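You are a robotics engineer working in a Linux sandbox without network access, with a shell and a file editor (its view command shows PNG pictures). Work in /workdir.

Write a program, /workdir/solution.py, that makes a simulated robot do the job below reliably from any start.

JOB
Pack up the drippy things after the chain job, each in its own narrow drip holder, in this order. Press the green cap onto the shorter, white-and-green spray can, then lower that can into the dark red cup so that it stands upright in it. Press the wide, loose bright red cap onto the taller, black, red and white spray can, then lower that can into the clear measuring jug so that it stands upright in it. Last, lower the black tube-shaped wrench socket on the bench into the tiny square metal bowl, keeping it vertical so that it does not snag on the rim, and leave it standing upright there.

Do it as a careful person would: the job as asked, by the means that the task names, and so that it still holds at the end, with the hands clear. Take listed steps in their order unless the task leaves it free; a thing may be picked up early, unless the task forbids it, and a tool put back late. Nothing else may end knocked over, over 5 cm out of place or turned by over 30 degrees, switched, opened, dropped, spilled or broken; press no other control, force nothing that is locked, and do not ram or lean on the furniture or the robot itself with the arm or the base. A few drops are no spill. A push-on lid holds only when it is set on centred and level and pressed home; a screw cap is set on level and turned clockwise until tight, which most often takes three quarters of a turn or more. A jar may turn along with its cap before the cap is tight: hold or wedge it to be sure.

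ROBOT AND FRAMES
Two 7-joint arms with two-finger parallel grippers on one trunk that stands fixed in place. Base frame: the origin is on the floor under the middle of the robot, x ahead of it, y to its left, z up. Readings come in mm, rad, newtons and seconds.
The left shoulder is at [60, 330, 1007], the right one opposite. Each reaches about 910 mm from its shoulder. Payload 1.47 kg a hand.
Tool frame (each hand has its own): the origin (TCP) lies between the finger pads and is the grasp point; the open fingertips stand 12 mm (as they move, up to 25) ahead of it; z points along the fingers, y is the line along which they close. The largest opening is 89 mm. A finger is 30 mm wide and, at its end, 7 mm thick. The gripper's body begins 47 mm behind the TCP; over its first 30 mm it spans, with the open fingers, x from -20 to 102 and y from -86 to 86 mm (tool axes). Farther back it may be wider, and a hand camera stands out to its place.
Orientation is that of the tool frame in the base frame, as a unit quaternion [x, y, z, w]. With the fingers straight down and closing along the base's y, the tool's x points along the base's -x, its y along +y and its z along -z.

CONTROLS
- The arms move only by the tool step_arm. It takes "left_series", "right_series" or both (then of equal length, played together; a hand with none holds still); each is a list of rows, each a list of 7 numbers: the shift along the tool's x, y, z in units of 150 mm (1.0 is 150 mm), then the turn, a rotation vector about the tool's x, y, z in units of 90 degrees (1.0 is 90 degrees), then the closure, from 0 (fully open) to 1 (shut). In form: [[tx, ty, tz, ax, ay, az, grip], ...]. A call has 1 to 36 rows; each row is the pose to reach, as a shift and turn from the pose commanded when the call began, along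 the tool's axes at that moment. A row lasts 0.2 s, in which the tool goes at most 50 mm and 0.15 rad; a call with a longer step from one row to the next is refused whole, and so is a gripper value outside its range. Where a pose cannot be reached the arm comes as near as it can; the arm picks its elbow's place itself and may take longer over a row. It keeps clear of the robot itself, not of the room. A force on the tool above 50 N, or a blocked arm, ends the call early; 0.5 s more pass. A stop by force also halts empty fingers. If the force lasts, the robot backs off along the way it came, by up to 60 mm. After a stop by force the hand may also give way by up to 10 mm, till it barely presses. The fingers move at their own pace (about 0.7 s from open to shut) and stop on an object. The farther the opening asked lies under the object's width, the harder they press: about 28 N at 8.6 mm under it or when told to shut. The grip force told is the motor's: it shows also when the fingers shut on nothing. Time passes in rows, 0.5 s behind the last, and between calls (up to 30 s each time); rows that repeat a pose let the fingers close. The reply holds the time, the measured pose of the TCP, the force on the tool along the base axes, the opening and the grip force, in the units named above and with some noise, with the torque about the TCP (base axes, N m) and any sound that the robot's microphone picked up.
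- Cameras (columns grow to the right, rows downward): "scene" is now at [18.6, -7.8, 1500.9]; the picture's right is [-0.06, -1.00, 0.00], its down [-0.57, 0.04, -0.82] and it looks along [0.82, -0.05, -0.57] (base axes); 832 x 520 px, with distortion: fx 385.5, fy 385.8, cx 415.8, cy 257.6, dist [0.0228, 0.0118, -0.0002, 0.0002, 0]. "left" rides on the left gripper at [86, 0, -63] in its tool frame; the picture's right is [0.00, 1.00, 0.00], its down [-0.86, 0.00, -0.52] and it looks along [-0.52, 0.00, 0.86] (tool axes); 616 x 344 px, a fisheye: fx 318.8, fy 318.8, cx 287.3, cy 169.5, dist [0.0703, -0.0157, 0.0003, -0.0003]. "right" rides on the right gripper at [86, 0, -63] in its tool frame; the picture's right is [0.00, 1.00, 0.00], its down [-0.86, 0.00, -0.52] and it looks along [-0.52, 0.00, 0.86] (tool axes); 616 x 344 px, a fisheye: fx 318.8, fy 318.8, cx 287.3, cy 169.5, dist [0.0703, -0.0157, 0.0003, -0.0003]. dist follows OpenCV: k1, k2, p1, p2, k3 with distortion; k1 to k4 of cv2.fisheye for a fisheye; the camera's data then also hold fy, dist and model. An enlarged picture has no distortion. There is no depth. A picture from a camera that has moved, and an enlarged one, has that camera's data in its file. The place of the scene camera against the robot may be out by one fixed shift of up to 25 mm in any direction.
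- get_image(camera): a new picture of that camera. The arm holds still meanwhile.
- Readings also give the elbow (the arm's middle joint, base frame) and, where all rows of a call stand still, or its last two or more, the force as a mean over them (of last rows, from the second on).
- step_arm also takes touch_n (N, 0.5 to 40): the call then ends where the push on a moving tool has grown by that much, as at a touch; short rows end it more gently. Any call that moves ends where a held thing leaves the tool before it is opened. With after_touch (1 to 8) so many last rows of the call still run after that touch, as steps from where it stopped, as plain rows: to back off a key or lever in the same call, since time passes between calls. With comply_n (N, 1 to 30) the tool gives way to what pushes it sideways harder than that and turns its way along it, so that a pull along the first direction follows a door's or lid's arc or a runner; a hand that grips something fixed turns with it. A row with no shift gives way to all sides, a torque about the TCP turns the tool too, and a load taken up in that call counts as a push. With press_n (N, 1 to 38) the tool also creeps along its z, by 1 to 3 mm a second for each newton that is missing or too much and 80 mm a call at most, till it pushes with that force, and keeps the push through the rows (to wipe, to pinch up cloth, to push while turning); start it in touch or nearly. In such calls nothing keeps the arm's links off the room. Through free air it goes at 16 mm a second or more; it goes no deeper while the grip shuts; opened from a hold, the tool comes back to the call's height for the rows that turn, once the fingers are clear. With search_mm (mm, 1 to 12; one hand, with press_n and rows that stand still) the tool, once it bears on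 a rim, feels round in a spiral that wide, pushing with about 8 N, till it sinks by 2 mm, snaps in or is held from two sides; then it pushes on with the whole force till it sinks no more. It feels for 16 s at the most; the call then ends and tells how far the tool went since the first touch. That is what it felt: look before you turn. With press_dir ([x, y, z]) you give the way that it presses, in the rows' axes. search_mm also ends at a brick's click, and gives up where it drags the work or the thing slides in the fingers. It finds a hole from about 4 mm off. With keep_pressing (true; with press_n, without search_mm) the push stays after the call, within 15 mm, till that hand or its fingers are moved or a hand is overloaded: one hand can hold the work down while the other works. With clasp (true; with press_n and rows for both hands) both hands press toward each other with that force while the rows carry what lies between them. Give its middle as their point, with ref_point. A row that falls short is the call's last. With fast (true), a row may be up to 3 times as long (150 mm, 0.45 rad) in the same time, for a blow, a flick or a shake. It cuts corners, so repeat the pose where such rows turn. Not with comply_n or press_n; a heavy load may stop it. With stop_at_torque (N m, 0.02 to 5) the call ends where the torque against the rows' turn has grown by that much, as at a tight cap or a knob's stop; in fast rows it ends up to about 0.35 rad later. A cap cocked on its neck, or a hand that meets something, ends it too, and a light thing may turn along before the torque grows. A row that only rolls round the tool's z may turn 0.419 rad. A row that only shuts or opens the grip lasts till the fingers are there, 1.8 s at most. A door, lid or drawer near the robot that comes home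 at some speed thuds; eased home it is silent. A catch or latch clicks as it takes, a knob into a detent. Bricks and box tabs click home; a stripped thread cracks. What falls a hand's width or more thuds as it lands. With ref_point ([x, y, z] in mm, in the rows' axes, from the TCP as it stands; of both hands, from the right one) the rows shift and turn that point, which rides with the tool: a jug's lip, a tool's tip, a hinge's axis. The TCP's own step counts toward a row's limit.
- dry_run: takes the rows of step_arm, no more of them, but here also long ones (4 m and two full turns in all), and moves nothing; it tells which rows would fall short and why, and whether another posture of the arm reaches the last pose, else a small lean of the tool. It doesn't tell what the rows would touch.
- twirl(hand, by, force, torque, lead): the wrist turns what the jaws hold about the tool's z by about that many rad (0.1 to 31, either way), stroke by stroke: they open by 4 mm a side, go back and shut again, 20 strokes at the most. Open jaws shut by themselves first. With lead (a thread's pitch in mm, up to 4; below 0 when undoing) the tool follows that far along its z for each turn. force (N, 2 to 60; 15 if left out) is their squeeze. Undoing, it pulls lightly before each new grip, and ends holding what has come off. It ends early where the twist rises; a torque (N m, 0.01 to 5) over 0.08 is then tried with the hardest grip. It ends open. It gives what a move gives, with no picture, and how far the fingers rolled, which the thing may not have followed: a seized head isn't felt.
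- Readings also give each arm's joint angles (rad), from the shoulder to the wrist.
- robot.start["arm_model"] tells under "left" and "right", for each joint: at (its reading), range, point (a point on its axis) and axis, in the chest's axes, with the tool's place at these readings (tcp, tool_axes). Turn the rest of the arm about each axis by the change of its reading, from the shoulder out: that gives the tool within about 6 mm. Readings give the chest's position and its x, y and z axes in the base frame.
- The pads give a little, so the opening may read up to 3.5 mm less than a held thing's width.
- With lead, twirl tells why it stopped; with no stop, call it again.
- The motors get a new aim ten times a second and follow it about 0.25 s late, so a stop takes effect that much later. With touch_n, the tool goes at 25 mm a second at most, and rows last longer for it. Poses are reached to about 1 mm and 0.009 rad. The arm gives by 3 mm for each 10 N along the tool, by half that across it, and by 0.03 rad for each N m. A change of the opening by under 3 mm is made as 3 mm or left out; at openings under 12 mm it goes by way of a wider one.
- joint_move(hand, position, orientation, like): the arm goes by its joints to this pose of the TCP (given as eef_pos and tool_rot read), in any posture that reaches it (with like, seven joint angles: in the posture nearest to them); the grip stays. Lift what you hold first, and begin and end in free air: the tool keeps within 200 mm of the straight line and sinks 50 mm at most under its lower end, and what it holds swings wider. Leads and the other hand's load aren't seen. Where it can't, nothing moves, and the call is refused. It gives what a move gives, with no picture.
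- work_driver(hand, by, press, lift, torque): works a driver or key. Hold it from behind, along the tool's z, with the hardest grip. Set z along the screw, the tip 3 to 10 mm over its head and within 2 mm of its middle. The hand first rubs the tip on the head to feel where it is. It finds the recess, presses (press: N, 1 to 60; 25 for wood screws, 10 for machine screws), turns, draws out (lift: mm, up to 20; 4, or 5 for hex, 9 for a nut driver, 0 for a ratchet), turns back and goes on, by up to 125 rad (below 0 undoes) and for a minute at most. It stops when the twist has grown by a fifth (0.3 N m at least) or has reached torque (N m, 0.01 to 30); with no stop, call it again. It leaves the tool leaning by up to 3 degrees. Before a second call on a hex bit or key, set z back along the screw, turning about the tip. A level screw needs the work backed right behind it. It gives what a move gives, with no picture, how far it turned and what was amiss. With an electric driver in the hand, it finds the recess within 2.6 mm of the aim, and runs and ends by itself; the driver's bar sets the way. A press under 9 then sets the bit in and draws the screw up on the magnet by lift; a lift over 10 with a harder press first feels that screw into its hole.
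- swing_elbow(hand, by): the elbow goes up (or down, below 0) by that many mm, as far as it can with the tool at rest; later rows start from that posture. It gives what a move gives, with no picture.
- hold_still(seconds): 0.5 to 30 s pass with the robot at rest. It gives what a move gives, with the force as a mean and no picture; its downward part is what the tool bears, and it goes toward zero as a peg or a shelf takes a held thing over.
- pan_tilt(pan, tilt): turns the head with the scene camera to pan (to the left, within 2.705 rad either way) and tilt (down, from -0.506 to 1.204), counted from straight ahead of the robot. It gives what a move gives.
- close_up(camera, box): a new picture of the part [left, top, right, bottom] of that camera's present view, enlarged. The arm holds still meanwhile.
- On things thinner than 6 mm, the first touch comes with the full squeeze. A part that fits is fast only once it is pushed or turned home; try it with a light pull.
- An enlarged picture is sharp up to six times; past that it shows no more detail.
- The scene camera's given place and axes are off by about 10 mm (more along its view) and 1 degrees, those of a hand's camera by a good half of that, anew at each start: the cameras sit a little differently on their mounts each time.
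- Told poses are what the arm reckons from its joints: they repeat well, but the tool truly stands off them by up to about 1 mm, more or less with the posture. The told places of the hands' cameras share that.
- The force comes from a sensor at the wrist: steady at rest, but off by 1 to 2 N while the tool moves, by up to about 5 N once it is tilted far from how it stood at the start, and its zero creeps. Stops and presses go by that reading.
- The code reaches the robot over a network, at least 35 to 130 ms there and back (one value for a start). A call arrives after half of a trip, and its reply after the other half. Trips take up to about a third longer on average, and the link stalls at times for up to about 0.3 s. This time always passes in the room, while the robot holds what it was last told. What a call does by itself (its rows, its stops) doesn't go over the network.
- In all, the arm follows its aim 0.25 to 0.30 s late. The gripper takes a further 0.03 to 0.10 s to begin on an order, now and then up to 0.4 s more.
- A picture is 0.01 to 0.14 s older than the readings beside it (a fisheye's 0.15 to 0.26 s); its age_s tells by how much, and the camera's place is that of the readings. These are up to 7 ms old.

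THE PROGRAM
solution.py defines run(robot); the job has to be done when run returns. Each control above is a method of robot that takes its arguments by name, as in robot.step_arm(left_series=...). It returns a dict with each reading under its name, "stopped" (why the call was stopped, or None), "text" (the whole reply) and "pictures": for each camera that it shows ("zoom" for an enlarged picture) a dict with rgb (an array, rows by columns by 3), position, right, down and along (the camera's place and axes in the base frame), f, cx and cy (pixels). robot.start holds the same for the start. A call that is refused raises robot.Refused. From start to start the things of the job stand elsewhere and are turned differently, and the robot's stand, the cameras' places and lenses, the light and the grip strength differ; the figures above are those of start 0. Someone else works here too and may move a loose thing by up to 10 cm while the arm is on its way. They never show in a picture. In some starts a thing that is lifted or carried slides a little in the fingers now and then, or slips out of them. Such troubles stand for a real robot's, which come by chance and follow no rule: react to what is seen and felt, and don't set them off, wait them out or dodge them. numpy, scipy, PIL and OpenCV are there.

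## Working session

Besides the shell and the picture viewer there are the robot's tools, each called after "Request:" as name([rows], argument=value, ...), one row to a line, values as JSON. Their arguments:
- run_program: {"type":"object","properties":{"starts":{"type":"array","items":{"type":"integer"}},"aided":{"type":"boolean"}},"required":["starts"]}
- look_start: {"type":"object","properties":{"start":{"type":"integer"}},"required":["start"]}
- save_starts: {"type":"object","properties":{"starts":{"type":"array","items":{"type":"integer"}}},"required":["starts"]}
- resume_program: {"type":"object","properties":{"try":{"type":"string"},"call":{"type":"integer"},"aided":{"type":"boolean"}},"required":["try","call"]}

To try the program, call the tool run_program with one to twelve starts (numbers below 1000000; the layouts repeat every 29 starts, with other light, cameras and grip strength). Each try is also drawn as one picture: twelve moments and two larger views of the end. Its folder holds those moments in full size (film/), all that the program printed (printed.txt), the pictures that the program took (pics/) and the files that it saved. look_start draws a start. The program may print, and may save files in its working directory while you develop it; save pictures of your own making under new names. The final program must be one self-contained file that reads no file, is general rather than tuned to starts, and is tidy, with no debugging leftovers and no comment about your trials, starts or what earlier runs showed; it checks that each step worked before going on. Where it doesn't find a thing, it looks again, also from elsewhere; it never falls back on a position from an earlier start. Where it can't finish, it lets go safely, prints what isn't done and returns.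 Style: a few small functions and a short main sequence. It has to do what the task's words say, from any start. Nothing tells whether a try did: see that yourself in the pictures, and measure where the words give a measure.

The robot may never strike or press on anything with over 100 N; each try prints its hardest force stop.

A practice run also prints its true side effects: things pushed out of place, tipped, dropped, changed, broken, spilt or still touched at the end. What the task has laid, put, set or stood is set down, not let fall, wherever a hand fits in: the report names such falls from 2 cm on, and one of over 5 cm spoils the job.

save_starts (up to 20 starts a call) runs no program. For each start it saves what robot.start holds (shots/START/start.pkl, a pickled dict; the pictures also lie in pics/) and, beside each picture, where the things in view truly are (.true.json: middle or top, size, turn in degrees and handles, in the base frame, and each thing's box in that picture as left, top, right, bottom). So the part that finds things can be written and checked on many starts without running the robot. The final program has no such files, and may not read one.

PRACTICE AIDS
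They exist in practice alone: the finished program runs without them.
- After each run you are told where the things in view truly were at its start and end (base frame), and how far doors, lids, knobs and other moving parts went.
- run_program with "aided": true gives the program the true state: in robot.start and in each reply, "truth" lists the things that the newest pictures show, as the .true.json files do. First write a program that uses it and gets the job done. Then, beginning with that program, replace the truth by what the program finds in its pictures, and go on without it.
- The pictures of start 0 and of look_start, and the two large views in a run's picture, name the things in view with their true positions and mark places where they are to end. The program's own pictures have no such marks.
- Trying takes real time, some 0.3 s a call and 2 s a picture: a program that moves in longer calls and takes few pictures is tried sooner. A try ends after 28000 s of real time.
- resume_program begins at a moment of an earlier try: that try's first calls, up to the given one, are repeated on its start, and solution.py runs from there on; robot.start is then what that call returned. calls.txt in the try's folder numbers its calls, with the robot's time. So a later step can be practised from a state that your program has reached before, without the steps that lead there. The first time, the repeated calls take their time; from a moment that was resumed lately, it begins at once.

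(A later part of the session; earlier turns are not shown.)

Request:
resume_program(try="011_start8", call=106, aided=true)

```text
start 8: the program ran to its end; ended at 679 s after 344 calls; force stops 0; side effects: none; picture: runs/018_start8/film.png
truly, at the start (base frame, mm): chain lube can middle [674.0, 208.0, 901.0], turned -46.0 degrees; dark red parts cup middle [722.0, 41.0, 843.0], turned 109.0 degrees; spray can middle [682.0, -266.0, 909.0], turned 176.0 degrees; measuring jug middle [547.0, -146.0, 892.0], turned 99.0 degrees; extra-large impact socket middle [587.0, 258.0, 840.0], turned 118.0 degrees; float bowl middle [582.0, 66.0, 832.0], turned 126.0 degrees
truly, at the end (base frame, mm): chain lube can middle [721.0, 41.0, 905.0], turned -20.0 degrees; dark red parts cup middle [722.0, 41.0, 843.0], turned 109.0 degrees; spray can middle [550.0, -159.0, 913.0], turned -173.0 degrees; measuring jug middle [547.0, -146.0, 892.0], turned 99.0 degrees; extra-large impact socket middle [582.0, 66.0, 844.0], turned 99.0 degrees; float bowl middle [582.0, 66.0, 832.0], turned 126.0 degrees
truly, parts that move: right workbench drawer slides from 0 (shut) to 545 (open) mm: 0 at the start, 0 to 0 on the way, 0 at the end; left workbench drawer slides from 0 (shut) to 545 (open) mm: 0 at the start, 0 to 0 on the way, 0 at the end
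the short can has left the fingers
the short can has left the fingers
```

```bash
cd /workdir && grep -v "find \(cup\|jug\|bowl\|socket\|red\|tall\)" runs/018_start8/log.txt | head -50 | cut -c1-200
```

```text
[33] find short can  ([689.7, 217.4, 852.5], 89.8) [-0.05, 0.24, 0.24, 0.24] err [-0.2, 0.4, -0.2] truetilt 90 axis [1.0, -0.1, 0.0]
[33] NOPLAN short can 767
[34] plan short can [711.0, 214.2, 854.2] left lean 30.0 yaw -8.5
[39] find short can  ([689.2, 217.4, 852.7], 89.8) [0.24] err [-0.7, 0.2, 0.0] truetilt 90 axis [1.0, -0.1, 0.0]
[43] find short can  ([689.1, 217.4, 852.8], 89.8) [0.23] err [-0.9, 0.1, 0.1] truetilt 90 axis [1.0, -0.2, 0.0]
[49] hold short can [0.26, 0.26, 0.26, 0.25] grip [-1.9, -0.1, 22.2] tilt 90.0 err [-1.0, 0.6, 0.4] truetilt 90 axis [1.0, -0.2, -0.0]
[49] NOSEAT 767
[50] seat short can [556.1, 524.0, 852.7] up 0.0 lean 30.1 yaw 60.1
[54] hold short can [0.17, 0.17, 0.17, 0.17] grip [-2.0, -0.1, 21.6] tilt 89.8 err [-0.0, -0.7, 0.1] truetilt 90 axis [0.5, 0.9, 0.0]
[57] step_arm t 263.3 left [566.9, 543.1, 855.1] F [0.1, -0.1, -2.3] gap 65.6   the force on the tool changed by as much as was asked; the   []
[62] find short can  ([556.2, 524.0, 853.3], 89.9) [0.27] err [-2.1, 0.0, 0.5] truetilt 90 axis [0.5, 0.9, 0.0]
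[63] plan short can [632.4, 655.1, 850.6] left lean 0.0 yaw 59.8
[68] find short can  ([557.0, 524.3, 853.0], 89.9) [0.18] err [-1.2, 0.3, 0.1] truetilt 90 axis [0.5, 0.9, 0.0]
[72] find short can  ([557.3, 524.5, 852.5], 89.8) [0.18] err [-0.8, 0.4, -0.2] truetilt 90 axis [0.5, 0.9, 0.0]
[75] step_arm t 291.2 left [635.3, 658.0, 906.2] F [-2.2, -0.3, 7.0] gap 28.8   the held thing left the tool; the commanded pose is now the  []
[76] TROUBLE the short can has left the fingers
[107] find short can  ([577.5, 524.4, 852.2], 89.7) [-0.04, 0.27, 0.27, 0.27] err [-1.1, 1.0, -0.3] truetilt 90 axis [0.5, 0.9, 0.0]
[108] plan short can [655.0, 654.7, 850.0] left lean -0.0 yaw 59.3
[113] find short can  ([577.6, 524.3, 852.0], 89.7) [0.19] err [-1.0, 0.9, -0.5] truetilt 90 axis [0.5, 0.9, 0.0]
[117] find short can  ([577.6, 524.1, 851.6], 89.5) [0.21] err [-1.1, 0.8, -0.7] truetilt 90 axis [0.5, 0.9, 0.0]
[120] step_arm t 380.5 left [657.1, 654.1, 897.8] F [0.8, -0.5, 0.8] gap 46.8   the held thing left the tool; the commanded pose is now the  []
[121] TROUBLE the short can has left the fingers
[122] step_arm t 383.3 left [655.5, 653.0, 1004.4] F [0.3, 0.1, -0.3] gap 80.8    ['left hand out of reach, approached as far as the arm can: row 4 (row 4: the arm is stretched; short by 22.0 mm and 0
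[152] find short can  ([579.0, 521.4, 853.1], 89.9) [-0.01, 0.24, 0.24, 0.24] err [-0.9, 0.2, 0.2] truetilt 90 axis [0.5, 0.9, 0.0]
[153] plan short can [655.9, 652.0, 850.2] left lean -0.0 yaw 59.5
[158] find short can  ([578.9, 521.2, 853.5], 90.1) [0.23] err [-0.8, -0.1, 0.4] truetilt 90 axis [0.5, 0.9, -0.0]
[162] find short can  ([578.7, 521.3, 853.1], 90.1) [0.19] err [-0.7, -0.2, -0.0] truetilt 90 axis [0.5, 0.9, -0.0]
[168] hold short can [0.13, 0.13, 0.13, 0.13] grip [2.4, -0.0, 152.0] tilt 90.1 err [-0.6, 0.4, -0.1] truetilt 90 axis [0.5, 0.9, -0.0]
[169] seat short can [700.0, 150.0, 820.0] up 1.0 lean 90.3 yaw -20.0
[173] hold short can [0.19, 0.19, 0.18, 0.18] grip [2.9, -0.0, 151.8] tilt 0.4 err [-0.6, 0.1, 0.4] truetilt 1
[176] step_arm t 486.0 left [703.0, 148.9, 972.1] F [-1.1, -0.7, -2.0] gap 65.6   the force on the tool changed by as much as was asked; the   []
[181] find short can  ([700.1, 149.6, 820.0], 0.0) [0.26] err [-0.9, 0.6, 0.0] truetilt 0
[182] dry left hand would fall short: ro 1 is at the shoulder); short by 6.0 mm and 0.0 rad; another posture of the arm reaches the
[183] dry left hand would fall short: ro 1 is at the shoulder); short by 9.0 mm and 0.0 rad; another posture of the arm reaches the
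[184] dry left hand would fall short: ro 1 is at the shoulder); short by 6.0 mm and 0.0 rad; another posture of the arm reaches the
[185] dry left hand would fall short: ro 1 is at the shoulder); short by 20.0 mm and 0.017 rad; another posture of the arm reaches 
[186] dry left hand would fall short: ro 1 is at the shoulder); short by 9.0 mm and 0.0 rad; another posture of the arm reaches the
[187] dry left hand would fall short: ro 1 is at the shoulder); short by 21.0 mm and 0.017 rad; another posture of the arm reaches 
[188] dry left hand would fall short: ro 1 is at the shoulder); short by 20.0 mm and 0.017 rad; another posture of the arm reaches 
[189] dry left hand would fall short: ro 1 is at the shoulder); short by 21.0 mm and 0.017 rad; another posture of the arm reaches 
[190] dry left hand would fall short: ro 1 is at the shoulder); short by 9.0 mm and 0.017 rad; another posture of the arm reaches t
[191] dry left hand would fall short: ro 1 is at the shoulder); short by 6.0 mm and 0.0 rad; another posture of the arm reaches the
[192] dry left hand would fall short: ro 1 is at the shoulder); short by 9.0 mm and 0.0 rad; another posture of the arm reaches the
[193] dry left hand would fall short: ro 1 is at the shoulder); short by 9.0 mm and 0.017 rad; another posture of the arm reaches t
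[194] dry left hand would fall short: ro 1 is at the shoulder); short by 20.0 mm and 0.017 rad; another posture of the arm reaches 
[195] plan short can [699.7, 149.2, 970.8] right lean 38.0 yaw 40.0
[200] find short can  ([700.2, 149.5, 820.0], 0.0) [0.19] err [-0.8, 0.5, 0.0] truetilt 0
[204] find short can  ([700.2, 149.4, 820.0], 0.0) [0.21] err [-0.8, 0.4, 0.0] truetilt 0
[210] hold short can [0.19, 0.19, 0.18, 0.18] grip [-0.4, -1.0, 151.8] tilt 0.0 err [0.0, 0.3, -0.4] truetilt 0
[211] seat short can [721.4, 41.9, 824.0] up 1.0 lean 38.0 yaw 30.2
```

View /workdir/runs/018_start8/film.png

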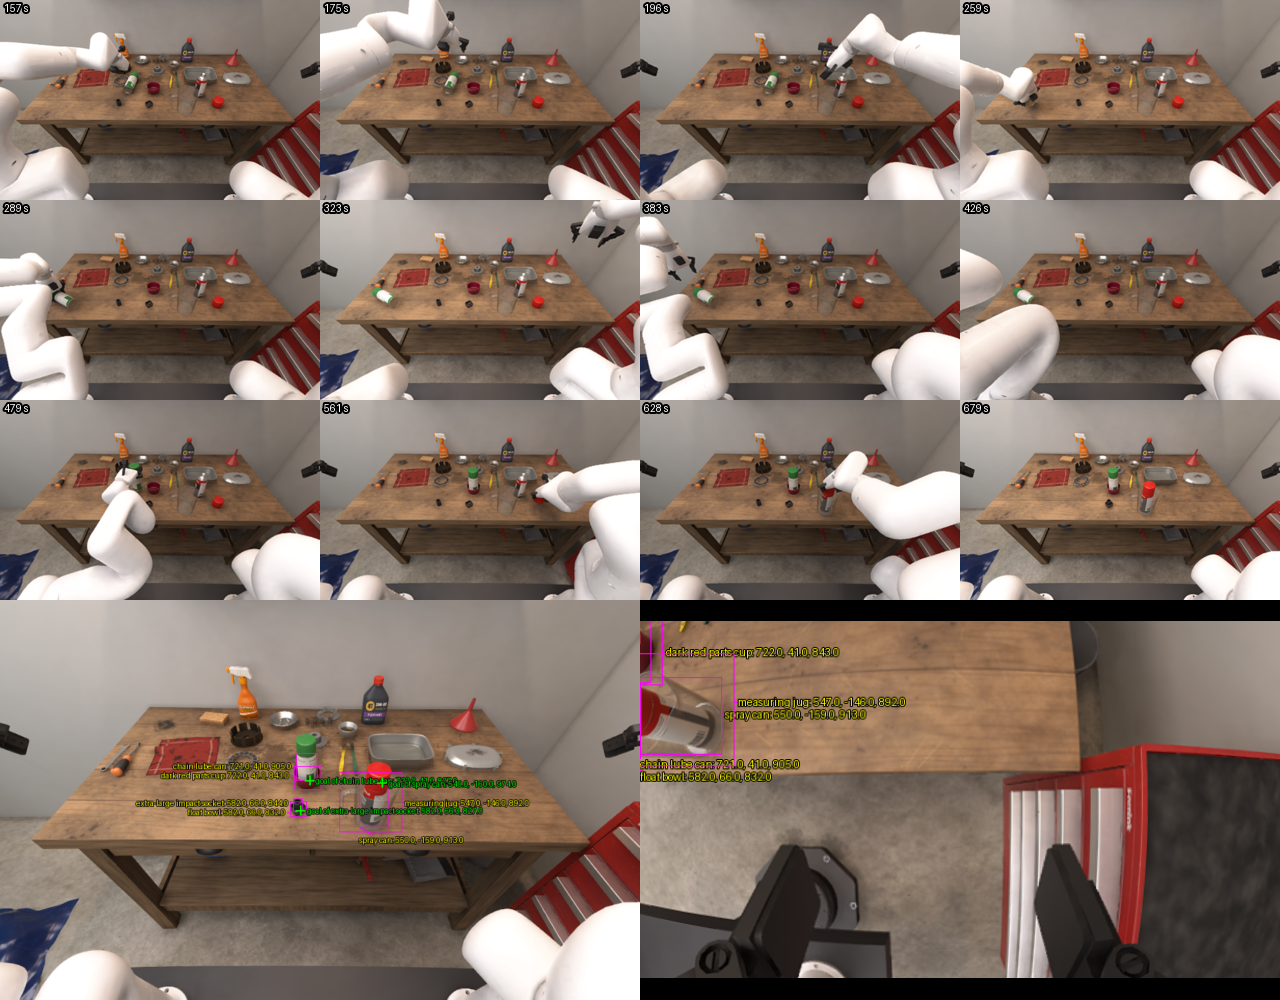

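```bash
cd /workdir && cat build.sh && wc -l src/*.py && cat src/a_head.py src/b_things.py
```

```text
#!/bin/bash
cd /workdir; cat src/*.py > solution.py; [ "$1" = final ] || cat dev.py >> solution.py; python3 -m py_compile solution.py && wc -l solution.py
   77 src/a_head.py
  123 src/b_things.py
  216 src/c_vision.py
  134 src/d_robot.py
  140 src/e_find.py
  186 src/f_plan.py
  274 src/g_skills.py
 1150 total
"""Cap two spray cans, then stand them and a wrench socket in their drip holders.

Lengths are in mm, forces in N. A pose is a 4 x 4 matrix in the base frame; a thing's
own frame has its origin in the middle of its foot and z along its axis.
"""
import copy
import itertools
from dataclasses import dataclass, replace

import cv2
import numpy as np
from scipy import ndimage, signal
from scipy.optimize import least_squares
from scipy.spatial.transform import Rotation

BENCH = 820.0                      # height of the bench top
AREA = (400, 1000, -700, 700)      # x and y range in which things are looked for
UP = np.array([0.0, 0.0, 1.0])
SIDES = {"left": 1, "right": -1}


class Trouble(Exception):
    """A step did not go as expected."""


# ---------------------------------------------------------------- poses

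def pose(position=(0, 0, 0), rotvec=(0, 0, 0)):
    matrix = np.eye(4)
    matrix[:3, :3] = Rotation.from_rotvec(rotvec).as_matrix()
    matrix[:3, 3] = position
    return matrix


def apply(matrix, points):
    return np.asarray(points) @ matrix[:3, :3].T + matrix[:3, 3]


def headed(position, yaw):
    return pose(position, np.radians(yaw) * UP)


def raised(matrix, height):
    return pose(height * UP) @ matrix


def swung(matrix, point, turn):
    return pose(point, turn) @ pose(-point) @ matrix


def apart(here, there):
    """The level distance between two points."""
    return np.linalg.norm((here - there)[:2])


def rotvec(matrix):
    return Rotation.from_matrix(matrix[:3, :3]).as_rotvec()


def tool_pose(position, yaw, lean):
    """Fingers down, leaning by `lean` degrees toward the heading `yaw`, camera on top."""
    matrix = pose(position)
    matrix[:3, :3] = Rotation.from_euler("ZYX", [yaw, -lean, 180], degrees=True).as_matrix()
    return matrix


def blend(start, goal, share):
    between = start @ pose(rotvec=share * rotvec(np.linalg.inv(start) @ goal))
    between[:3, 3] = start[:3, 3] + share * (goal - start)[:3, 3]
    return between


def distance(start, goal):
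    """How far (mm) and by what turn (rad) two poses lie apart."""
    return np.linalg.norm((goal - start)[:3, 3]), np.linalg.norm(rotvec(np.linalg.inv(start) @ goal))


# ---------------------------------------------------------------- the things

@dataclass(eq=False)
class Thing:
    name: str
    profile: list           # (height, radius, whether an edge shows there), from the foot up
    colour: str             # how it stands out from the wood ...
    cue: tuple              # ... within this (height, radius)
    grip: float = 0.0       # how high over its foot the fingertips end when it is held
    turns: tuple = (0,)     # turns about its axis that look different
    pose: np.ndarray = None
    missing: bool = True
    parts: tuple = ()       # of a capped can: the can and the cap

    @property
    def height(self):
        return max(ring[0] for ring in self.profile)

    @property
    def radius(self):
        return max(ring[1] for ring in self.profile)

    @property
    def foot(self):
        return self.pose[:3, 3]

    @property
    def middle(self):
        return apply(self.pose, self.height / 2 * UP)

    @property
    def top(self):
        return apply(self.pose, self.height * UP)

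    @property
    def upright(self):
        return self.pose[2, 2] > 0.95


def can_profile(seam):
    return [(0, 31, 0), (4.5, 31.9, 1), (seam - 3.6, 31.9, 1), (seam + 0.2, 30.6, 0), (seam + 10, 25, 0),
            (seam + 18, 16.1, 1), (seam + 18.5, 13, 1), (seam + 18.5, 8.5, 0), (seam + 29.3, 8.1, 1)]


def cap_profile(height):
    return [(0, 31, 1), (0, 32.7, 1), (height - 4.2, 31.6, 0), (height - 2, 30.7, 0), (height, 27.5, 0)]


def make_things():
    things = [
        Thing("green cap", cap_profile(45.6), "green", (30, 33), grip=4.5),
        Thing("red cap", cap_profile(51), "red", (33, 33), grip=4.5),
        Thing("cup", [(0.5, 40.5, 1), (44.5, 45.2, 1), (44.5, 42.3, 1)], "crimson", (30, 44)),
        Thing("tall can", can_profile(148.5), "grey", (158, 26), grip=148),
        Thing("short can", can_profile(130.5), "grey", (140, 26), grip=125),
        Thing("socket", [(0, 7, 1), (0, 13.8, 1), (39.8, 14, 1), (39.8, 8.9, 1)], "black", (24, 14), grip=23, turns=(0, 20, 40)),
        Thing("bowl", [(1, 19, 1), (23.3, 19.7, 1), (23.5, 17.5, 1)], "dull", (15, 23), turns=(0, 30, 60)),
        Thing("jug", [(2, 49, 1), (145, 59, 1)], "clear", (145, 59), turns=range(0, 360, 8)),
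    ]
    return {thing.name: thing for thing in things}


def capped(can, cap, seam):
    profile = can.profile[:3] + [(seam + z, radius, edge) for z, radius, edge in cap.profile[1:]]
    return replace(can, profile=profile, colour=cap.colour, cue=(seam + cap.cue[0], cap.cue[1]), parts=(can, cap))


def lying(thing):
    """The pose of a thing that lies on its side over the origin, with its top toward x."""
    return pose(thing.radius * UP, (0, np.pi / 2, 0)) @ pose(-thing.height / 2 * UP)


def mesh(thing):
    """Rings of surface points from the middle of the foot to that of the top, and which are edges."""
    corners = [(thing.profile[0][0], 0.1, 0), *thing.profile, (thing.profile[-1][0], 0.1, 0)]
    rings = []
    for low, high in zip(corners, corners[1:]):
        steps = int(abs(high[0] - low[0]) // 4) + 1
        rings += [(*np.add(low[:2], np.subtract(high[:2], low[:2]) * i / steps), low[2] and not i)
                  for i in range(steps)]
    z, radius, edge = np.array(rings + corners[-1:], float).T[..., None]
    angle = np.linspace(0, 2 * np.pi, 48, endpoint=False)
    if thing.name == "bowl":
        radius = radius / np.linalg.norm([np.cos(angle), np.sin(angle)], 8, axis=0)
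    if thing.name == "socket":
        radius = radius / np.cos((angle % (np.pi / 3) - np.pi / 6) * (radius < 12) * (z > 0))
    if thing.name == "jug":
        radius = radius * (1 + 0.23 * np.exp(-((angle - np.pi) / 0.3) ** 2) * (z / thing.height) ** 8)
    points = np.dstack([radius * np.cos(angle), radius * np.sin(angle), z + 0 * angle])
    return apply(thing.pose, points), edge > 0


def posts(thing):
    """Upright cylinders (x, y, radius, top) that enclose a thing."""
    parts = [(0, 0, z, thing.radius) for z in np.linspace(0, thing.height, 7)]
    parts += {"jug": [(72, 0, 0, 15), (90, 0, 0, 15), (-55, 0, 0, 20)], "bowl": [(0, 0, 0, 26)]}.get(thing.name, [])
    parts, top = np.array(parts), mesh(thing)[0][..., 2].max()
    return np.c_[apply(thing.pose, parts[:, :3])[:, :2], parts[:, 3], np.full(len(parts), top)]


def outline(thing, eye):
    """Points and directions of the edges that a thing shows to a camera at `eye`."""
    points, edge = mesh(thing)
    around, along = np.roll(points, -1, 1) - points, np.diff(points, axis=0)
    normal = np.cross(around[1:] + around[:-1], along)
    front = np.sum(normal * (eye - points[1:] - around[1:] / 2), 2) > 0
    below, above = front[:-1], front[1:]
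    rim = edge[1:-1] & (below | above | (thing.colour == "clear")) | (below != above)
    side = front != np.roll(front, 1, 1)
    edges = [((points + around / 2)[1:-1][rim], around[1:-1][rim]), ((points[:-1] + along / 2)[side], along[side])]
    if thing.name == "jug":
        edges += handle_outline(thing, eye)
    return map(np.vstack, zip(*edges))


def handle_outline(jug, eye):
    spine = np.vstack([np.linspace((62, 0, 133), (86, 0, 133), 14), np.linspace((96, 0, 116), (94, 0, 35), 26)])
    ways = np.repeat([(1, 0, 0), (0, 0, -1)], (14, 26), 0)
    across = np.cross(ways, apply(np.linalg.inv(jug.pose), eye) - spine) * (6.5, 10.5, 6.5)
    across *= (6.5, 10.5, 6.5) / np.linalg.norm(across, axis=1, keepdims=True)
    return [(apply(jug.pose, spine + sign * across), ways @ jug.pose[:3, :3].T) for sign in (1, -1)]
```

```bash
cd /workdir && cat src/c_vision.py
```

```text
# ---------------------------------------------------------------- seeing

class View:
    """A picture with its camera's pose, and a mask of what the robot hides in it."""

    def __init__(self, camera, picture):
        self.camera, self.data, self.wood, self.blurs = camera, picture, None, {}
        self.hidden_below = 0.0
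        self.image = np.log(picture["rgb"].astype(np.float32) + 8)
        self.free = np.ones(self.image.shape[:2], np.float32)
        self.pose = pose(picture["position"])
        self.pose[:3, :3] = np.transpose([picture["right"], picture["down"], picture["along"]])

    @property
    def eye(self):
        return self.pose[:3, 3]

    def project(self, points):
        local = (points - self.eye) @ self.pose[:3, :3]
        depth, off = local[..., 2], np.hypot(local[..., 0], local[..., 1]) + 1e-9
        if self.data.get("model") == "fisheye":
            ray, terms = np.arctan2(off, depth), self.data["dist"]
        else:
            ray, terms = off / np.maximum(depth, 1), self.data.get("dist", [])[:2]
        ray = ray * np.polyval([*terms[::-1], 1], np.minimum(ray ** 2, 3))
        focal = self.data["f"], self.data.get("fy", self.data["f"])
        return local[..., :2] * (ray / off)[..., None] * focal + (self.data["cx"], self.data["cy"])

    def scale(self, points):
        """Pixels per mm at these points."""
        return self.data["f"] / np.linalg.norm(points - self.eye, axis=-1)

    def blurred(self, pixels):
        pixels = max(0.7, round(pixels * 4) / 4)
        if pixels not in self.blurs:
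            self.blurs = {pixels: cv2.GaussianBlur(self.image, (0, 0), pixels)}
        return self.blurs[pixels]

    def covered(self, bodies):
        """A copy with all that lies behind these convex sets of points masked."""
        view = copy.copy(self)
        view.free = self.free.copy()
        for points in bodies:
            points = points[(points - self.eye) @ self.pose[:3, 2] > 25]
            if len(points):
                cv2.fillConvexPoly(view.free, cv2.convexHull(self.project(points).astype(np.int32)), 0)
        return view

    def read(self, image, pixels):
        """Values of an image at a 2-d array of pixels, and whether each is in plain sight."""
        pixels = np.clip(pixels, -9, 9000).astype(np.float32)
        return (cv2.remap(image, pixels, None, cv2.INTER_LINEAR, borderMode=cv2.BORDER_REPLICATE),
                cv2.remap(self.free, pixels, None, cv2.INTER_NEAREST) > 0)


def level_grid(height, step):
    x, y = np.mgrid[AREA[0]:AREA[1]:step, AREA[2]:AREA[3]:step]
    return np.dstack([x, y, np.full(x.shape, BENCH + height)])


def tint(image):
    """Redness, yellowness and brightness of a log image."""
    return np.dstack([image[..., 0] - image[..., 1], image[..., 1] - image[..., 2], image.max(2)])


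def grain_marks(view):
    """Features of the wood grain: their places on the bench, and their descriptors."""
    flat, seen = view.read(view.image, view.project(level_grid(0, 1)))
    colour = tint(cv2.GaussianBlur(flat, (0, 0), 2))
    wood = seen & (colour[..., :2].min(2) > 0.07) & (colour[..., 2] > 4)
    grain = cv2.GaussianBlur(flat.mean(2), (0, 0), 1.2) - cv2.GaussianBlur(flat.mean(2), (0, 0), 8)
    marks, descriptors = cv2.SIFT_create(1200, contrastThreshold=0.02, edgeThreshold=8).detectAndCompute(
        np.clip(128 + 900 * grain, 0, 255).astype(np.uint8), cv2.erode(np.uint8(wood), np.ones((15, 15))))
    return np.reshape([(AREA[0] + m.pt[1], AREA[2] + m.pt[0], BENCH) for m in marks], (-1, 3)), descriptors


def calibrate(views):
    """How each camera truly sits on its mount, found by making the wood grain agree between views."""
    marks, pairs, places = [grain_marks(view) for view in views], [], []
    for (i, (here, mine)), (j, (there, theirs)) in itertools.combinations(enumerate(marks), 2):
        if min(len(here), len(there)) > 1 and {views[i].camera, views[j].camera} != {"scene"}:
            near = np.uint8(np.abs(here[:, None] - there).max(2) < 70)
            for found in cv2.BFMatcher().knnMatch(mine, theirs, 2, near):
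                if len(found) == 2 and found[0].distance < min(250, 0.65 * found[1].distance):
                    pairs.append((i, j))
                    places.append((here[found[0].queryIdx], there[found[0].trainIdx]))
    if len(pairs) < 200:
        raise Trouble("the cameras could not be calibrated")
    cameras, pairs = [*SIDES, "scene"], np.array(pairs)
    told = np.array([view.pose for view in views])[pairs]
    rays = np.einsum("nkij,nki->nkj", told[..., :3, :3], places - told[..., :3, 3])

    def mounts(x):
        return {camera: pose(row[:3], row[3:] / 1000) for camera, row in zip(cameras, x.reshape(3, 6))}

    def misses(x):
        mount = mounts(x)
        true = np.array([view.pose @ mount[view.camera] for view in views])[pairs]
        way, eye = np.einsum("nkij,nkj->nki", true[..., :3, :3], rays), true[..., :3, 3]
        hit = eye[..., :2] + way[..., :2] * (BENCH - eye[..., 2:]) / way[..., 2:]
        return np.r_[np.ravel(hit[:, 0] - hit[:, 1]), x / 10]

    x = np.zeros(18)
    for slack in (10, 3, 1):
        x = least_squares(misses, x, loss="cauchy", f_scale=slack, ftol=1e-5).x
    return mounts(x)


def edge_strength(view, thing, offsets):
    """Along a thing's outline: the points, how much of its length each shows, how edgy the picture is at
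    offsets (mm) across them, and by how many mm across they move for a shift along each base axis."""
    points, ways = outline(thing, view.eye)
    if not len(points):
        return [np.empty((0, width), np.float32) for width in (3, 1, len(offsets), 3)]
    pixels, scale = view.project(points), view.scale(points)[:, None]
    across = (view.project(points + ways / np.linalg.norm(ways, axis=1, keepdims=True)) - pixels) @ [[0, 1], [-1, 0]]
    shown = np.linalg.norm(across, axis=1, keepdims=True) / scale + 1e-9
    across /= shown
    strips, seen = view.read(view.blurred(0.4 * scale.mean()), pixels[:, None] + offsets[:, None] * across[:, None])
    seen = seen[:, np.abs(offsets) < 3].all(1) & (points[:, 2] > view.hidden_below)
    slope = np.linalg.norm(np.gradient(strips[seen], offsets[1] - offsets[0], axis=1), axis=2)
    floor = 0.03 if thing.colour == "clear" else 0.08
    strength = (slope / (ndimage.maximum_filter1d(slope, 13, axis=1) + floor)) ** 2
    moves = np.stack([np.sum((view.project(points + step) - pixels) * across, 1) for step in np.eye(3)], 1)
    return points[seen], np.minimum(shown[seen], 1), strength, (moves / scale ** 2)[seen]


def fit(thing, start, views, freedoms, reach=4.0):
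    """From a start pose, move a thing till its outline lies on the pictures' edges.
    Tell how much better than by chance it does (None where it is hidden), and the pose.

    Each freedom is a likely (shift, turn about the thing's middle) in base axes."""
    thing, freedoms = replace(thing, pose=start), np.array(freedoms)
    offsets = np.arange(-14, 14.1, 0.25, np.float32)
    for blurs in (np.geomspace(reach, 1.2, 20), np.geomspace(1.2, 0.5, 20)):
        points, shown, strength, moves = map(np.vstack, zip(*[edge_strength(view, thing, offsets) for view in views]))
        if shown.sum() < 30:
            return None, start
        strength *= shown / shown.mean()
        gains = np.hstack([moves, np.cross(points - thing.middle, moves)]) @ freedoms.T
        amount = np.zeros(len(freedoms))
        for blur in blurs.tolist():
            gaps = offsets - np.float32(gains @ amount)[:, None]
            weights = strength * np.exp(-0.5 * (gaps / blur) ** 2) * (5 / blur / len(points))
            stiffness = gains.T * weights.sum(1) @ gains + np.eye(len(amount))
            amount += 1.7 * np.linalg.solve(stiffness, gains.T @ (weights * gaps).sum(1) - amount)
        shift, turn = np.split(amount @ freedoms, 2)
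        thing.pose = pose(thing.middle + shift, turn) @ pose(-thing.middle) @ thing.pose
    contrast = strength[np.abs(gaps) < 0.7].mean() - strength[np.abs(gaps) > 2].mean()
    return float(contrast - 0.8 / np.sqrt(shown.sum())), thing.pose


def best_fits(thing, starts, views, freedoms):
    """The (score, pose) that each start leads to, the best first."""
    fits = [fit(thing, start, views, freedoms) for start in starts]
    return sorted([found for found in fits if found[0]], key=lambda found: -found[0]) + [(0, None)]


def colour_evidence(view, colour):
    """How much each pixel has the named colour (0 to 1), judged against that of the wood."""
    red, yellow, bright = (tint(cv2.GaussianBlur(view.image, (0, 0), 1)) - view.wood).transpose(2, 0, 1)
    dull = np.minimum(-red - yellow - 0.14, 0.15 - np.abs(red + 0.12))
    margin = {"green": -red - 0.3,
              "red": np.minimum(red / 3 - 0.25, yellow + 0.22),
              "crimson": np.minimum(red - 0.2, -yellow - 0.2),
              "grey": np.minimum(-red - yellow - 0.25, 0.15 - np.abs(red + 0.2)),
              "black": np.minimum(dull, -bright / 3 - 0.17),
              "dull": dull}[colour]
    return np.clip(0.5 + 8 * margin, 0, 1).astype(np.float32)


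def level_evidence(view, thing, grid):
    """On a level grid: the thing's colour or, for a clear thing, the edges' directions, doubled."""
    if thing.colour != "clear":
        return view.read(colour_evidence(view, thing.colour), view.project(grid))
    flat, seen = view.read(cv2.GaussianBlur(view.image.mean(2), (0, 0), 1), view.project(grid))
    slope = ndimage.sobel(flat, 0) + 1j * ndimage.sobel(flat, 1)
    return slope ** 2 / (np.abs(slope) ** 2 + 0.1 ** 2), seen


def likely_places(thing, views):
    """Places on the bench where the thing's cue shows in all views, the likeliest first."""
    (height, radius), step = thing.cue, 2 if thing.colour == "clear" else 3
    grid = level_grid(height, step)
    total, weight = 0, 0.3
    for view in views:
        evidence, seen = level_evidence(view, thing, grid)
        trust = seen * (2 if view.camera == "scene" else 1)
        total, weight = total + trust * evidence, weight + trust
    evidence = total / weight
    x, y = step * np.mgrid[-32:33, -32:33]
    beyond = np.hypot(x, y) - radius
    if thing.colour == "clear":
        kernel = (np.abs(beyond) < 3) * np.exp(-2j * np.arctan2(y, x)) / np.sum(np.abs(beyond) < 3)
    else:
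        inside, outside = beyond < 0, (beyond > 3) & (beyond < 15)
        kernel, evidence = inside / inside.sum() - outside / outside.sum(), evidence ** 1.6
    match = signal.fftconvolve(evidence, kernel, "same").real
    peaks = np.argwhere((match == ndimage.maximum_filter(match, 11)) & (match > 0.1))
    return [grid[i, j] - height * UP for i, j in sorted(peaks, key=lambda peak: -match[tuple(peak)])]


def wood_colour(views):
    samples = [view.read(tint(view.image), view.project(level_grid(0, 10)[5:35])) for view in views]
    return np.median(np.vstack([colours[seen] for colours, seen in samples]), 0)


def bare_room(views, front):
    """On a level grid of 5 mm: how far each place lies from all that is not bare wood behind x = `front`."""
    grid, sightings = level_grid(0, 5), 0
    for view in views:
        colour, seen = view.read(tint(view.blurred(1.5)) - view.wood, view.project(grid))
        sightings += seen & (np.abs(colour) < (0.09, 0.11, 0.9)).all(2)
    return 5 * ndimage.distance_transform_edt((ndimage.median_filter(sightings, 3) > 1) & (grid[..., 0] > front))
```

```bash
cd /workdir && cat src/d_robot.py src/e_find.py
```

```text
# ---------------------------------------------------------------- the robot

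def finger_length(gap):
    """How far the fingertips stand ahead of the TCP."""
    return np.interp(gap, (0, 30, 66, 89), (25.3, 25.9, 20.9, 13.4))


def open_gap(thing):
    return 2 * thing.radius + 16


def hand_balls(tool, gap):
    """Balls (x, y, z, radius) that cover a hand with its camera."""
    tip, half = finger_length(gap), gap / 2
    balls = [(x, half + 4.5, tip - back, 5.5) for x in (-10, 0, 10) for back in (5, 14, 23)]
    balls += [(-6, half + 10, -16, 11), (6, half + 10, -16, 11), (0, half + 22, -38, 15), (0, half / 2 + 48, -58, 17),
              (0, 12, -67, 21), (0, 35, -67, 21), (0, 25, -97, 32), (0, 15, -130, 38), (0, 15, -165, 42),
              (-45, 10, -98, 20), (-45, 10, -120, 20)]
    balls += [(x, -y, z, radius) for x, y, z, radius in balls]
    balls = np.array(balls + [(88, 0, -85, 27), (55, 0, -118, 16), (0, 0, -205, 45), (0, 0, -247, 48)])
    return np.c_[apply(tool, balls[:, :3]), balls[:, 3]]


def shoulder(hand):
    return np.array([60, 330 * SIDES[hand], 1007])


def wrist(tool, toward):
    """The wrist's middle, which stands off the tool's axis on the side of `toward`."""
    side = apply(np.linalg.inv(tool), toward)[:2]
    return apply(tool, [*(76 * side / np.linalg.norm(side)), -247])


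def link_balls(start, end):
    return np.c_[np.linspace(start, end, 10), np.full(10, 60)]


class Rig:
    """The robot, with what is known about its cameras and the things."""

    def __init__(self, robot):
        self.robot, self.state = robot, dict(robot.start)
        self.things, self.surveys = make_things(), 0
        self.mounts, self.wood, self.overview = {}, {}, None
        self.room, self.front = None, np.inf
        self.closure, self.hand = dict.fromkeys(SIDES, 0.0), "left"
        self.held, self.in_hand, self.taken_from = None, None, None
        self.snapped = False

    def call(self, control, **arguments):
        try:
            reply = getattr(self.robot, control)(**arguments)
        except self.robot.Refused as refusal:
            raise Trouble(f"{control} was refused: {refusal}")
        self.state.update(reply)
        self.snapped |= "snap" in reply.get("heard", "")
        if self.held:
            thing, thing.pose = self.held, self.tool() @ self.in_hand
            if abs(self.gap() - 2 * thing.radius) > 6 or self.state[f"{self.hand}_grasp_force"] < 6:
                self.held, thing.missing, thing.pose = None, True, pose((*thing.middle[:2], BENCH))
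                self.open(open_gap(thing))
                raise Trouble(f"the {thing.name} has left the fingers")
        return reply

    def tool(self, hand=None):
        hand = hand or self.hand
        return pose(self.state[f"{hand}_eef_pos"], Rotation.from_quat(self.state[f"{hand}_tool_rot"]).as_rotvec())

    def gap(self, hand=None):
        return self.state[f"{hand or self.hand}_finger_gap"]

    def force(self):
        return np.array(self.state[f"{self.hand}_ft_force"])

    def rows(self, poses, hand=None):
        hand = hand or self.hand
        steps = [np.linalg.inv(self.tool(hand)) @ goal for goal in poses]
        return {f"{hand}_series": [[*(step[:3, 3] / 150), *(rotvec(step) / (np.pi / 2)), self.closure[hand]]
                                   for step in steps]}

    def move(self, *goals, step=35, **options):
        """Go through these poses in straight lines; tell why the hand stopped early, if it did."""
        poses = []
        for start, goal in zip([self.tool(), *goals], goals):
            shift, turn = distance(start, goal)
            count = int(max(shift / step, turn / 0.12)) + 1
            poses += [blend(start, goal, (i + 1) / count) for i in range(count)]
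        for first in range(0, len(poses), 36):
            stopped = self.call("step_arm", **self.rows(poses[first:first + 36]), **options)["stopped"]
            if stopped:
                return stopped
        return None

    def glide(self, *goals, step=35):
        if self.move(*goals, step=step):
            raise Trouble("the hand met something")

    def align(self, goal, within=1.0):
        for _ in range(3):
            shift, turn = distance(self.tool(), goal)
            if shift < within and turn < within / 70:
                return
            self.glide(goal, step=15)
        if distance(self.tool(), goal)[0] > 3 + within:
            raise Trouble("the hand does not get there")

    def open(self, gap):
        self.closure[self.hand] = 1 - gap / 89
        self.call("step_arm", **self.rows([self.tool()]))

    def picture(self, camera, points=None):
        """A picture, enlarged on `points` where they are given, with the robot masked."""
        if points is None:
            view = View(camera, self.call("get_image", camera=camera)["pictures"][camera])
        else:
            pixels = np.clip(self.overview.project(points), 0, self.overview.free.shape[::-1])
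            box = [int(value) for value in (*pixels.min(0), *pixels.max(0))]
            view = View(camera, self.call("close_up", camera=camera, box=box)["pictures"]["zoom"])
        view.pose, view.wood = view.pose @ self.mounts.get(camera, pose()), self.wood.get(camera)
        for hand in SIDES:
            tool, elbow = self.tool(hand), self.state[f"{hand}_elbow"]
            balls = np.vstack([hand_balls(tool, self.gap(hand)), link_balls(wrist(tool, elbow), elbow),
                               link_balls(shoulder(hand), elbow)])
            view = view.covered(ball[:3] + ball[3] * BALL for ball in balls)
        return view


BALL = Rotation.create_group("I").apply([0.3, 0.2, 0.93])


def box_corners(x, y, heights):
    return np.array(list(itertools.product(x, y, np.add(heights, BENCH))))


# ---------------------------------------------------------------- finding the things

ON_BENCH = [(20, 0, 0, 0, 0, 0), (0, 20, 0, 0, 0, 0), (0, 0, 0, 0, 0, 0.5)]
TIPPED = [(0, 0, 3, 0, 0, 0), (0, 0, 0, 0.02, 0, 0), (0, 0, 0, 0, 0.02, 0)]
ABSENT, LIKELY, SURE = 0.02, 0.08, 0.12        # how well an outline fits
LOOKOUTS = [(540, 400, 1200, 30, 31), (620, 290, 1100, 0, 10), (600, 120, 1200, -10, 40), (560, 130, 1100, -70, 31)]
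LOOKOUT_SHIFTS = [(0, 0, 0), (60, 70, 30), (-50, -40, 50)]


def views_of(rig, thing, views):
    """The views with what stands before or around the thing masked."""
    def depth(other, view):
        return np.inf if other.missing else np.linalg.norm(other.top - view.eye)

    def rim_round(inner):
        return max([0] + [other.top[2] for other in solid if not (other.grip or inner.missing)
                          and other is not inner and apart(other.foot, inner.foot) < other.radius])

    solid = [other for other in rig.things.values() if other.colour != "clear" and not other.missing]
    bodies = {other: mesh(other)[0][mesh(other)[0][..., 2] > rim_round(other)] for other in solid}
    views = [view.covered(bodies[other] for other in solid if depth(other, view) < depth(thing, view))
             for view in views]
    for view in views:
        view.hidden_below = rim_round(thing)
    return views


def updated(old, new):
    """Two measures that nearly agree are averaged."""
    return blend(old, new, 0.5) if old is not None and distance(old, new)[0] < 4 else new


def places_near(thing, views, within):
    return [place for place in likely_places(thing, views) if thing.pose is None or apart(place, thing.foot) < within]


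def search_standing(thing, views, within):
    starts = [headed(place, turn) for place in places_near(thing, views, within)[:8] for turn in thing.turns[:3]]
    score, found = best_fits(thing, starts, views, ON_BENCH)[0]
    if score > ABSENT and thing.turns[3:]:
        return best_fits(thing, [headed(found[:3, 3], turn) for turn in thing.turns], views, ON_BENCH)[0]
    return score, found


def search_fallen(thing, views, within):
    """The best fit of the thing lying on its side or, for a cap, upside down."""
    places = places_near(replace(thing, cue=(thing.radius, thing.cue[1])), views, within)[:4]
    on_side = lying(thing) @ pose((thing.height / 2 - 0.9 * thing.cue[0]) * UP)
    starts = [headed(place, turn) @ on_side for place in places for turn in range(0, 360, 8)]
    starts = [found @ pose(along * UP) for _, found in best_fits(thing, starts, views, ON_BENCH)[:-1][:8]
              for along in range(-35, 36, 7)]
    if thing.name.endswith("cap"):
        starts += [pose(place + thing.height * UP, (np.pi, 0, 0)) for place in places]
    return best_fits(thing, starts, views, ON_BENCH + TIPPED)[0]


def find(rig, thing, views, within=np.inf):
    """Put the thing where these views show it, at most `within` from where it was, or mark it missing."""
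    views, last = views_of(rig, thing, views), thing.pose
    score, best = (0, None) if last is None else fit(thing, last, views, ON_BENCH + TIPPED * (not thing.upright))
    if score is None and not thing.missing:
        return
    if thing.missing or score < SURE:
        bar = 0 if thing.missing else max(1.3 * score, LIKELY)
        searches = [search_standing] + [search_fallen] * (last is not None and thing.grip > 0 and within == np.inf)
        match, found = max([search(thing, views, within) for search in searches], key=lambda result: result[0])
        if match > max(bar, score or 0):
            score, best = match, found
    if (score or 0) > LIKELY:
        thing.pose, thing.missing = updated(last, best), False
    elif not thing.missing:
        thing.missing = score < ABSENT


def bench_pictures(rig):
    return [rig.picture("scene", box_corners((420, 920), (y - 220, y + 220), (0, 110))) for y in (-350, 0, 350)]


def hand_pictures(rig, hand, shift):
    rig.hand, views = hand, []
    for x, y, z, yaw, lean in LOOKOUTS:
        rig.glide(tool_pose(np.add((x, y, z), shift) * (1, SIDES[hand], 1), SIDES[hand] * yaw, lean))
        rig.call("hold_still", seconds=0.5)
        views.append(rig.picture(hand))
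    rig.glide(home_pose(hand))
    return views


def survey(rig):
    """Look over the bench with all cameras, each time from other places, and find everything."""
    shift, rig.surveys = LOOKOUT_SHIFTS[rig.surveys % len(LOOKOUT_SHIFTS)], rig.surveys + 1
    views = bench_pictures(rig) + hand_pictures(rig, "left", shift) + hand_pictures(rig, "right", shift)
    if not rig.mounts:
        rig.mounts = calibrate(views)
        for view in (rig.overview, *views):
            view.pose = view.pose @ rig.mounts[view.camera]
        rig.wood = {camera: wood_colour([view for view in views if view.camera == camera]) for camera in rig.mounts}
    for view in views:
        view.wood = rig.wood[view.camera]
    for thing in rig.things.values():
        find(rig, thing, views)
        if not thing.missing and thing.upright:
            rig.front = min(rig.front, thing.foot[0] - thing.radius)
    rig.room = bare_room(views, rig.front)


def look(rig, thing):
    """Check from close by where a thing is, and how the held one sits in the fingers."""
    rig.call("hold_still", seconds=0.5)
    before = thing.top
    points = np.vstack([ring for shown in (thing, rig.held or thing) for ring in mesh(shown)[0]])
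    views = [rig.picture(rig.hand), rig.picture("scene", np.vstack([points + (50, 70, 0), points - (50, 70, 30)]))]
    if rig.held:
        measure_hold(rig, views)
    if thing is not rig.held:
        find(rig, thing, views, within=130)
        if thing.missing or np.linalg.norm(thing.top - before) > 12:
            raise Trouble(f"the {thing.name} is not where it was")


def measure_hold(rig, views):
    """A held thing can slide down the pads and swing between them."""
    thing, tool = rig.held, rig.tool()
    views, (x, y, z, tcp) = views_of(rig, thing, views), tool[:3].T
    axis = thing.pose[:3, 2]
    turns = [(*np.cross(turn, thing.middle - tcp), *turn) for turn in (0.02 * y, 0.005 * np.cross(y, axis))]
    freedoms = [(*3 * x, 0, 0, 0), (*0.5 * y, 0, 0, 0), (*3 * z, 0, 0, 0), (0, 0, 0, *0.1 * axis), *turns]
    stayed, best = fit(thing, thing.pose, views, freedoms)
    slips = list(itertools.product(np.arange(0, thing.height - thing.grip + 5, 6), (-0.07, 0, 0.07)))
    if not thing.upright:
        slips += [(0, swing) for swing in np.arange(-1.6, 1.6, 0.1)]
    starts = [swung(raised(thing.pose, -drop), tcp, swing * y) for drop, swing in slips]
    score, found = best_fits(thing, starts, views, freedoms)[0]
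    if score > 0.03 + 1.3 * (stayed or 0):
        stayed, best = score, found
    if (stayed or 0) > LIKELY:
        thing.pose = updated(thing.pose, best)
        rig.in_hand = np.linalg.inv(tool) @ thing.pose
```

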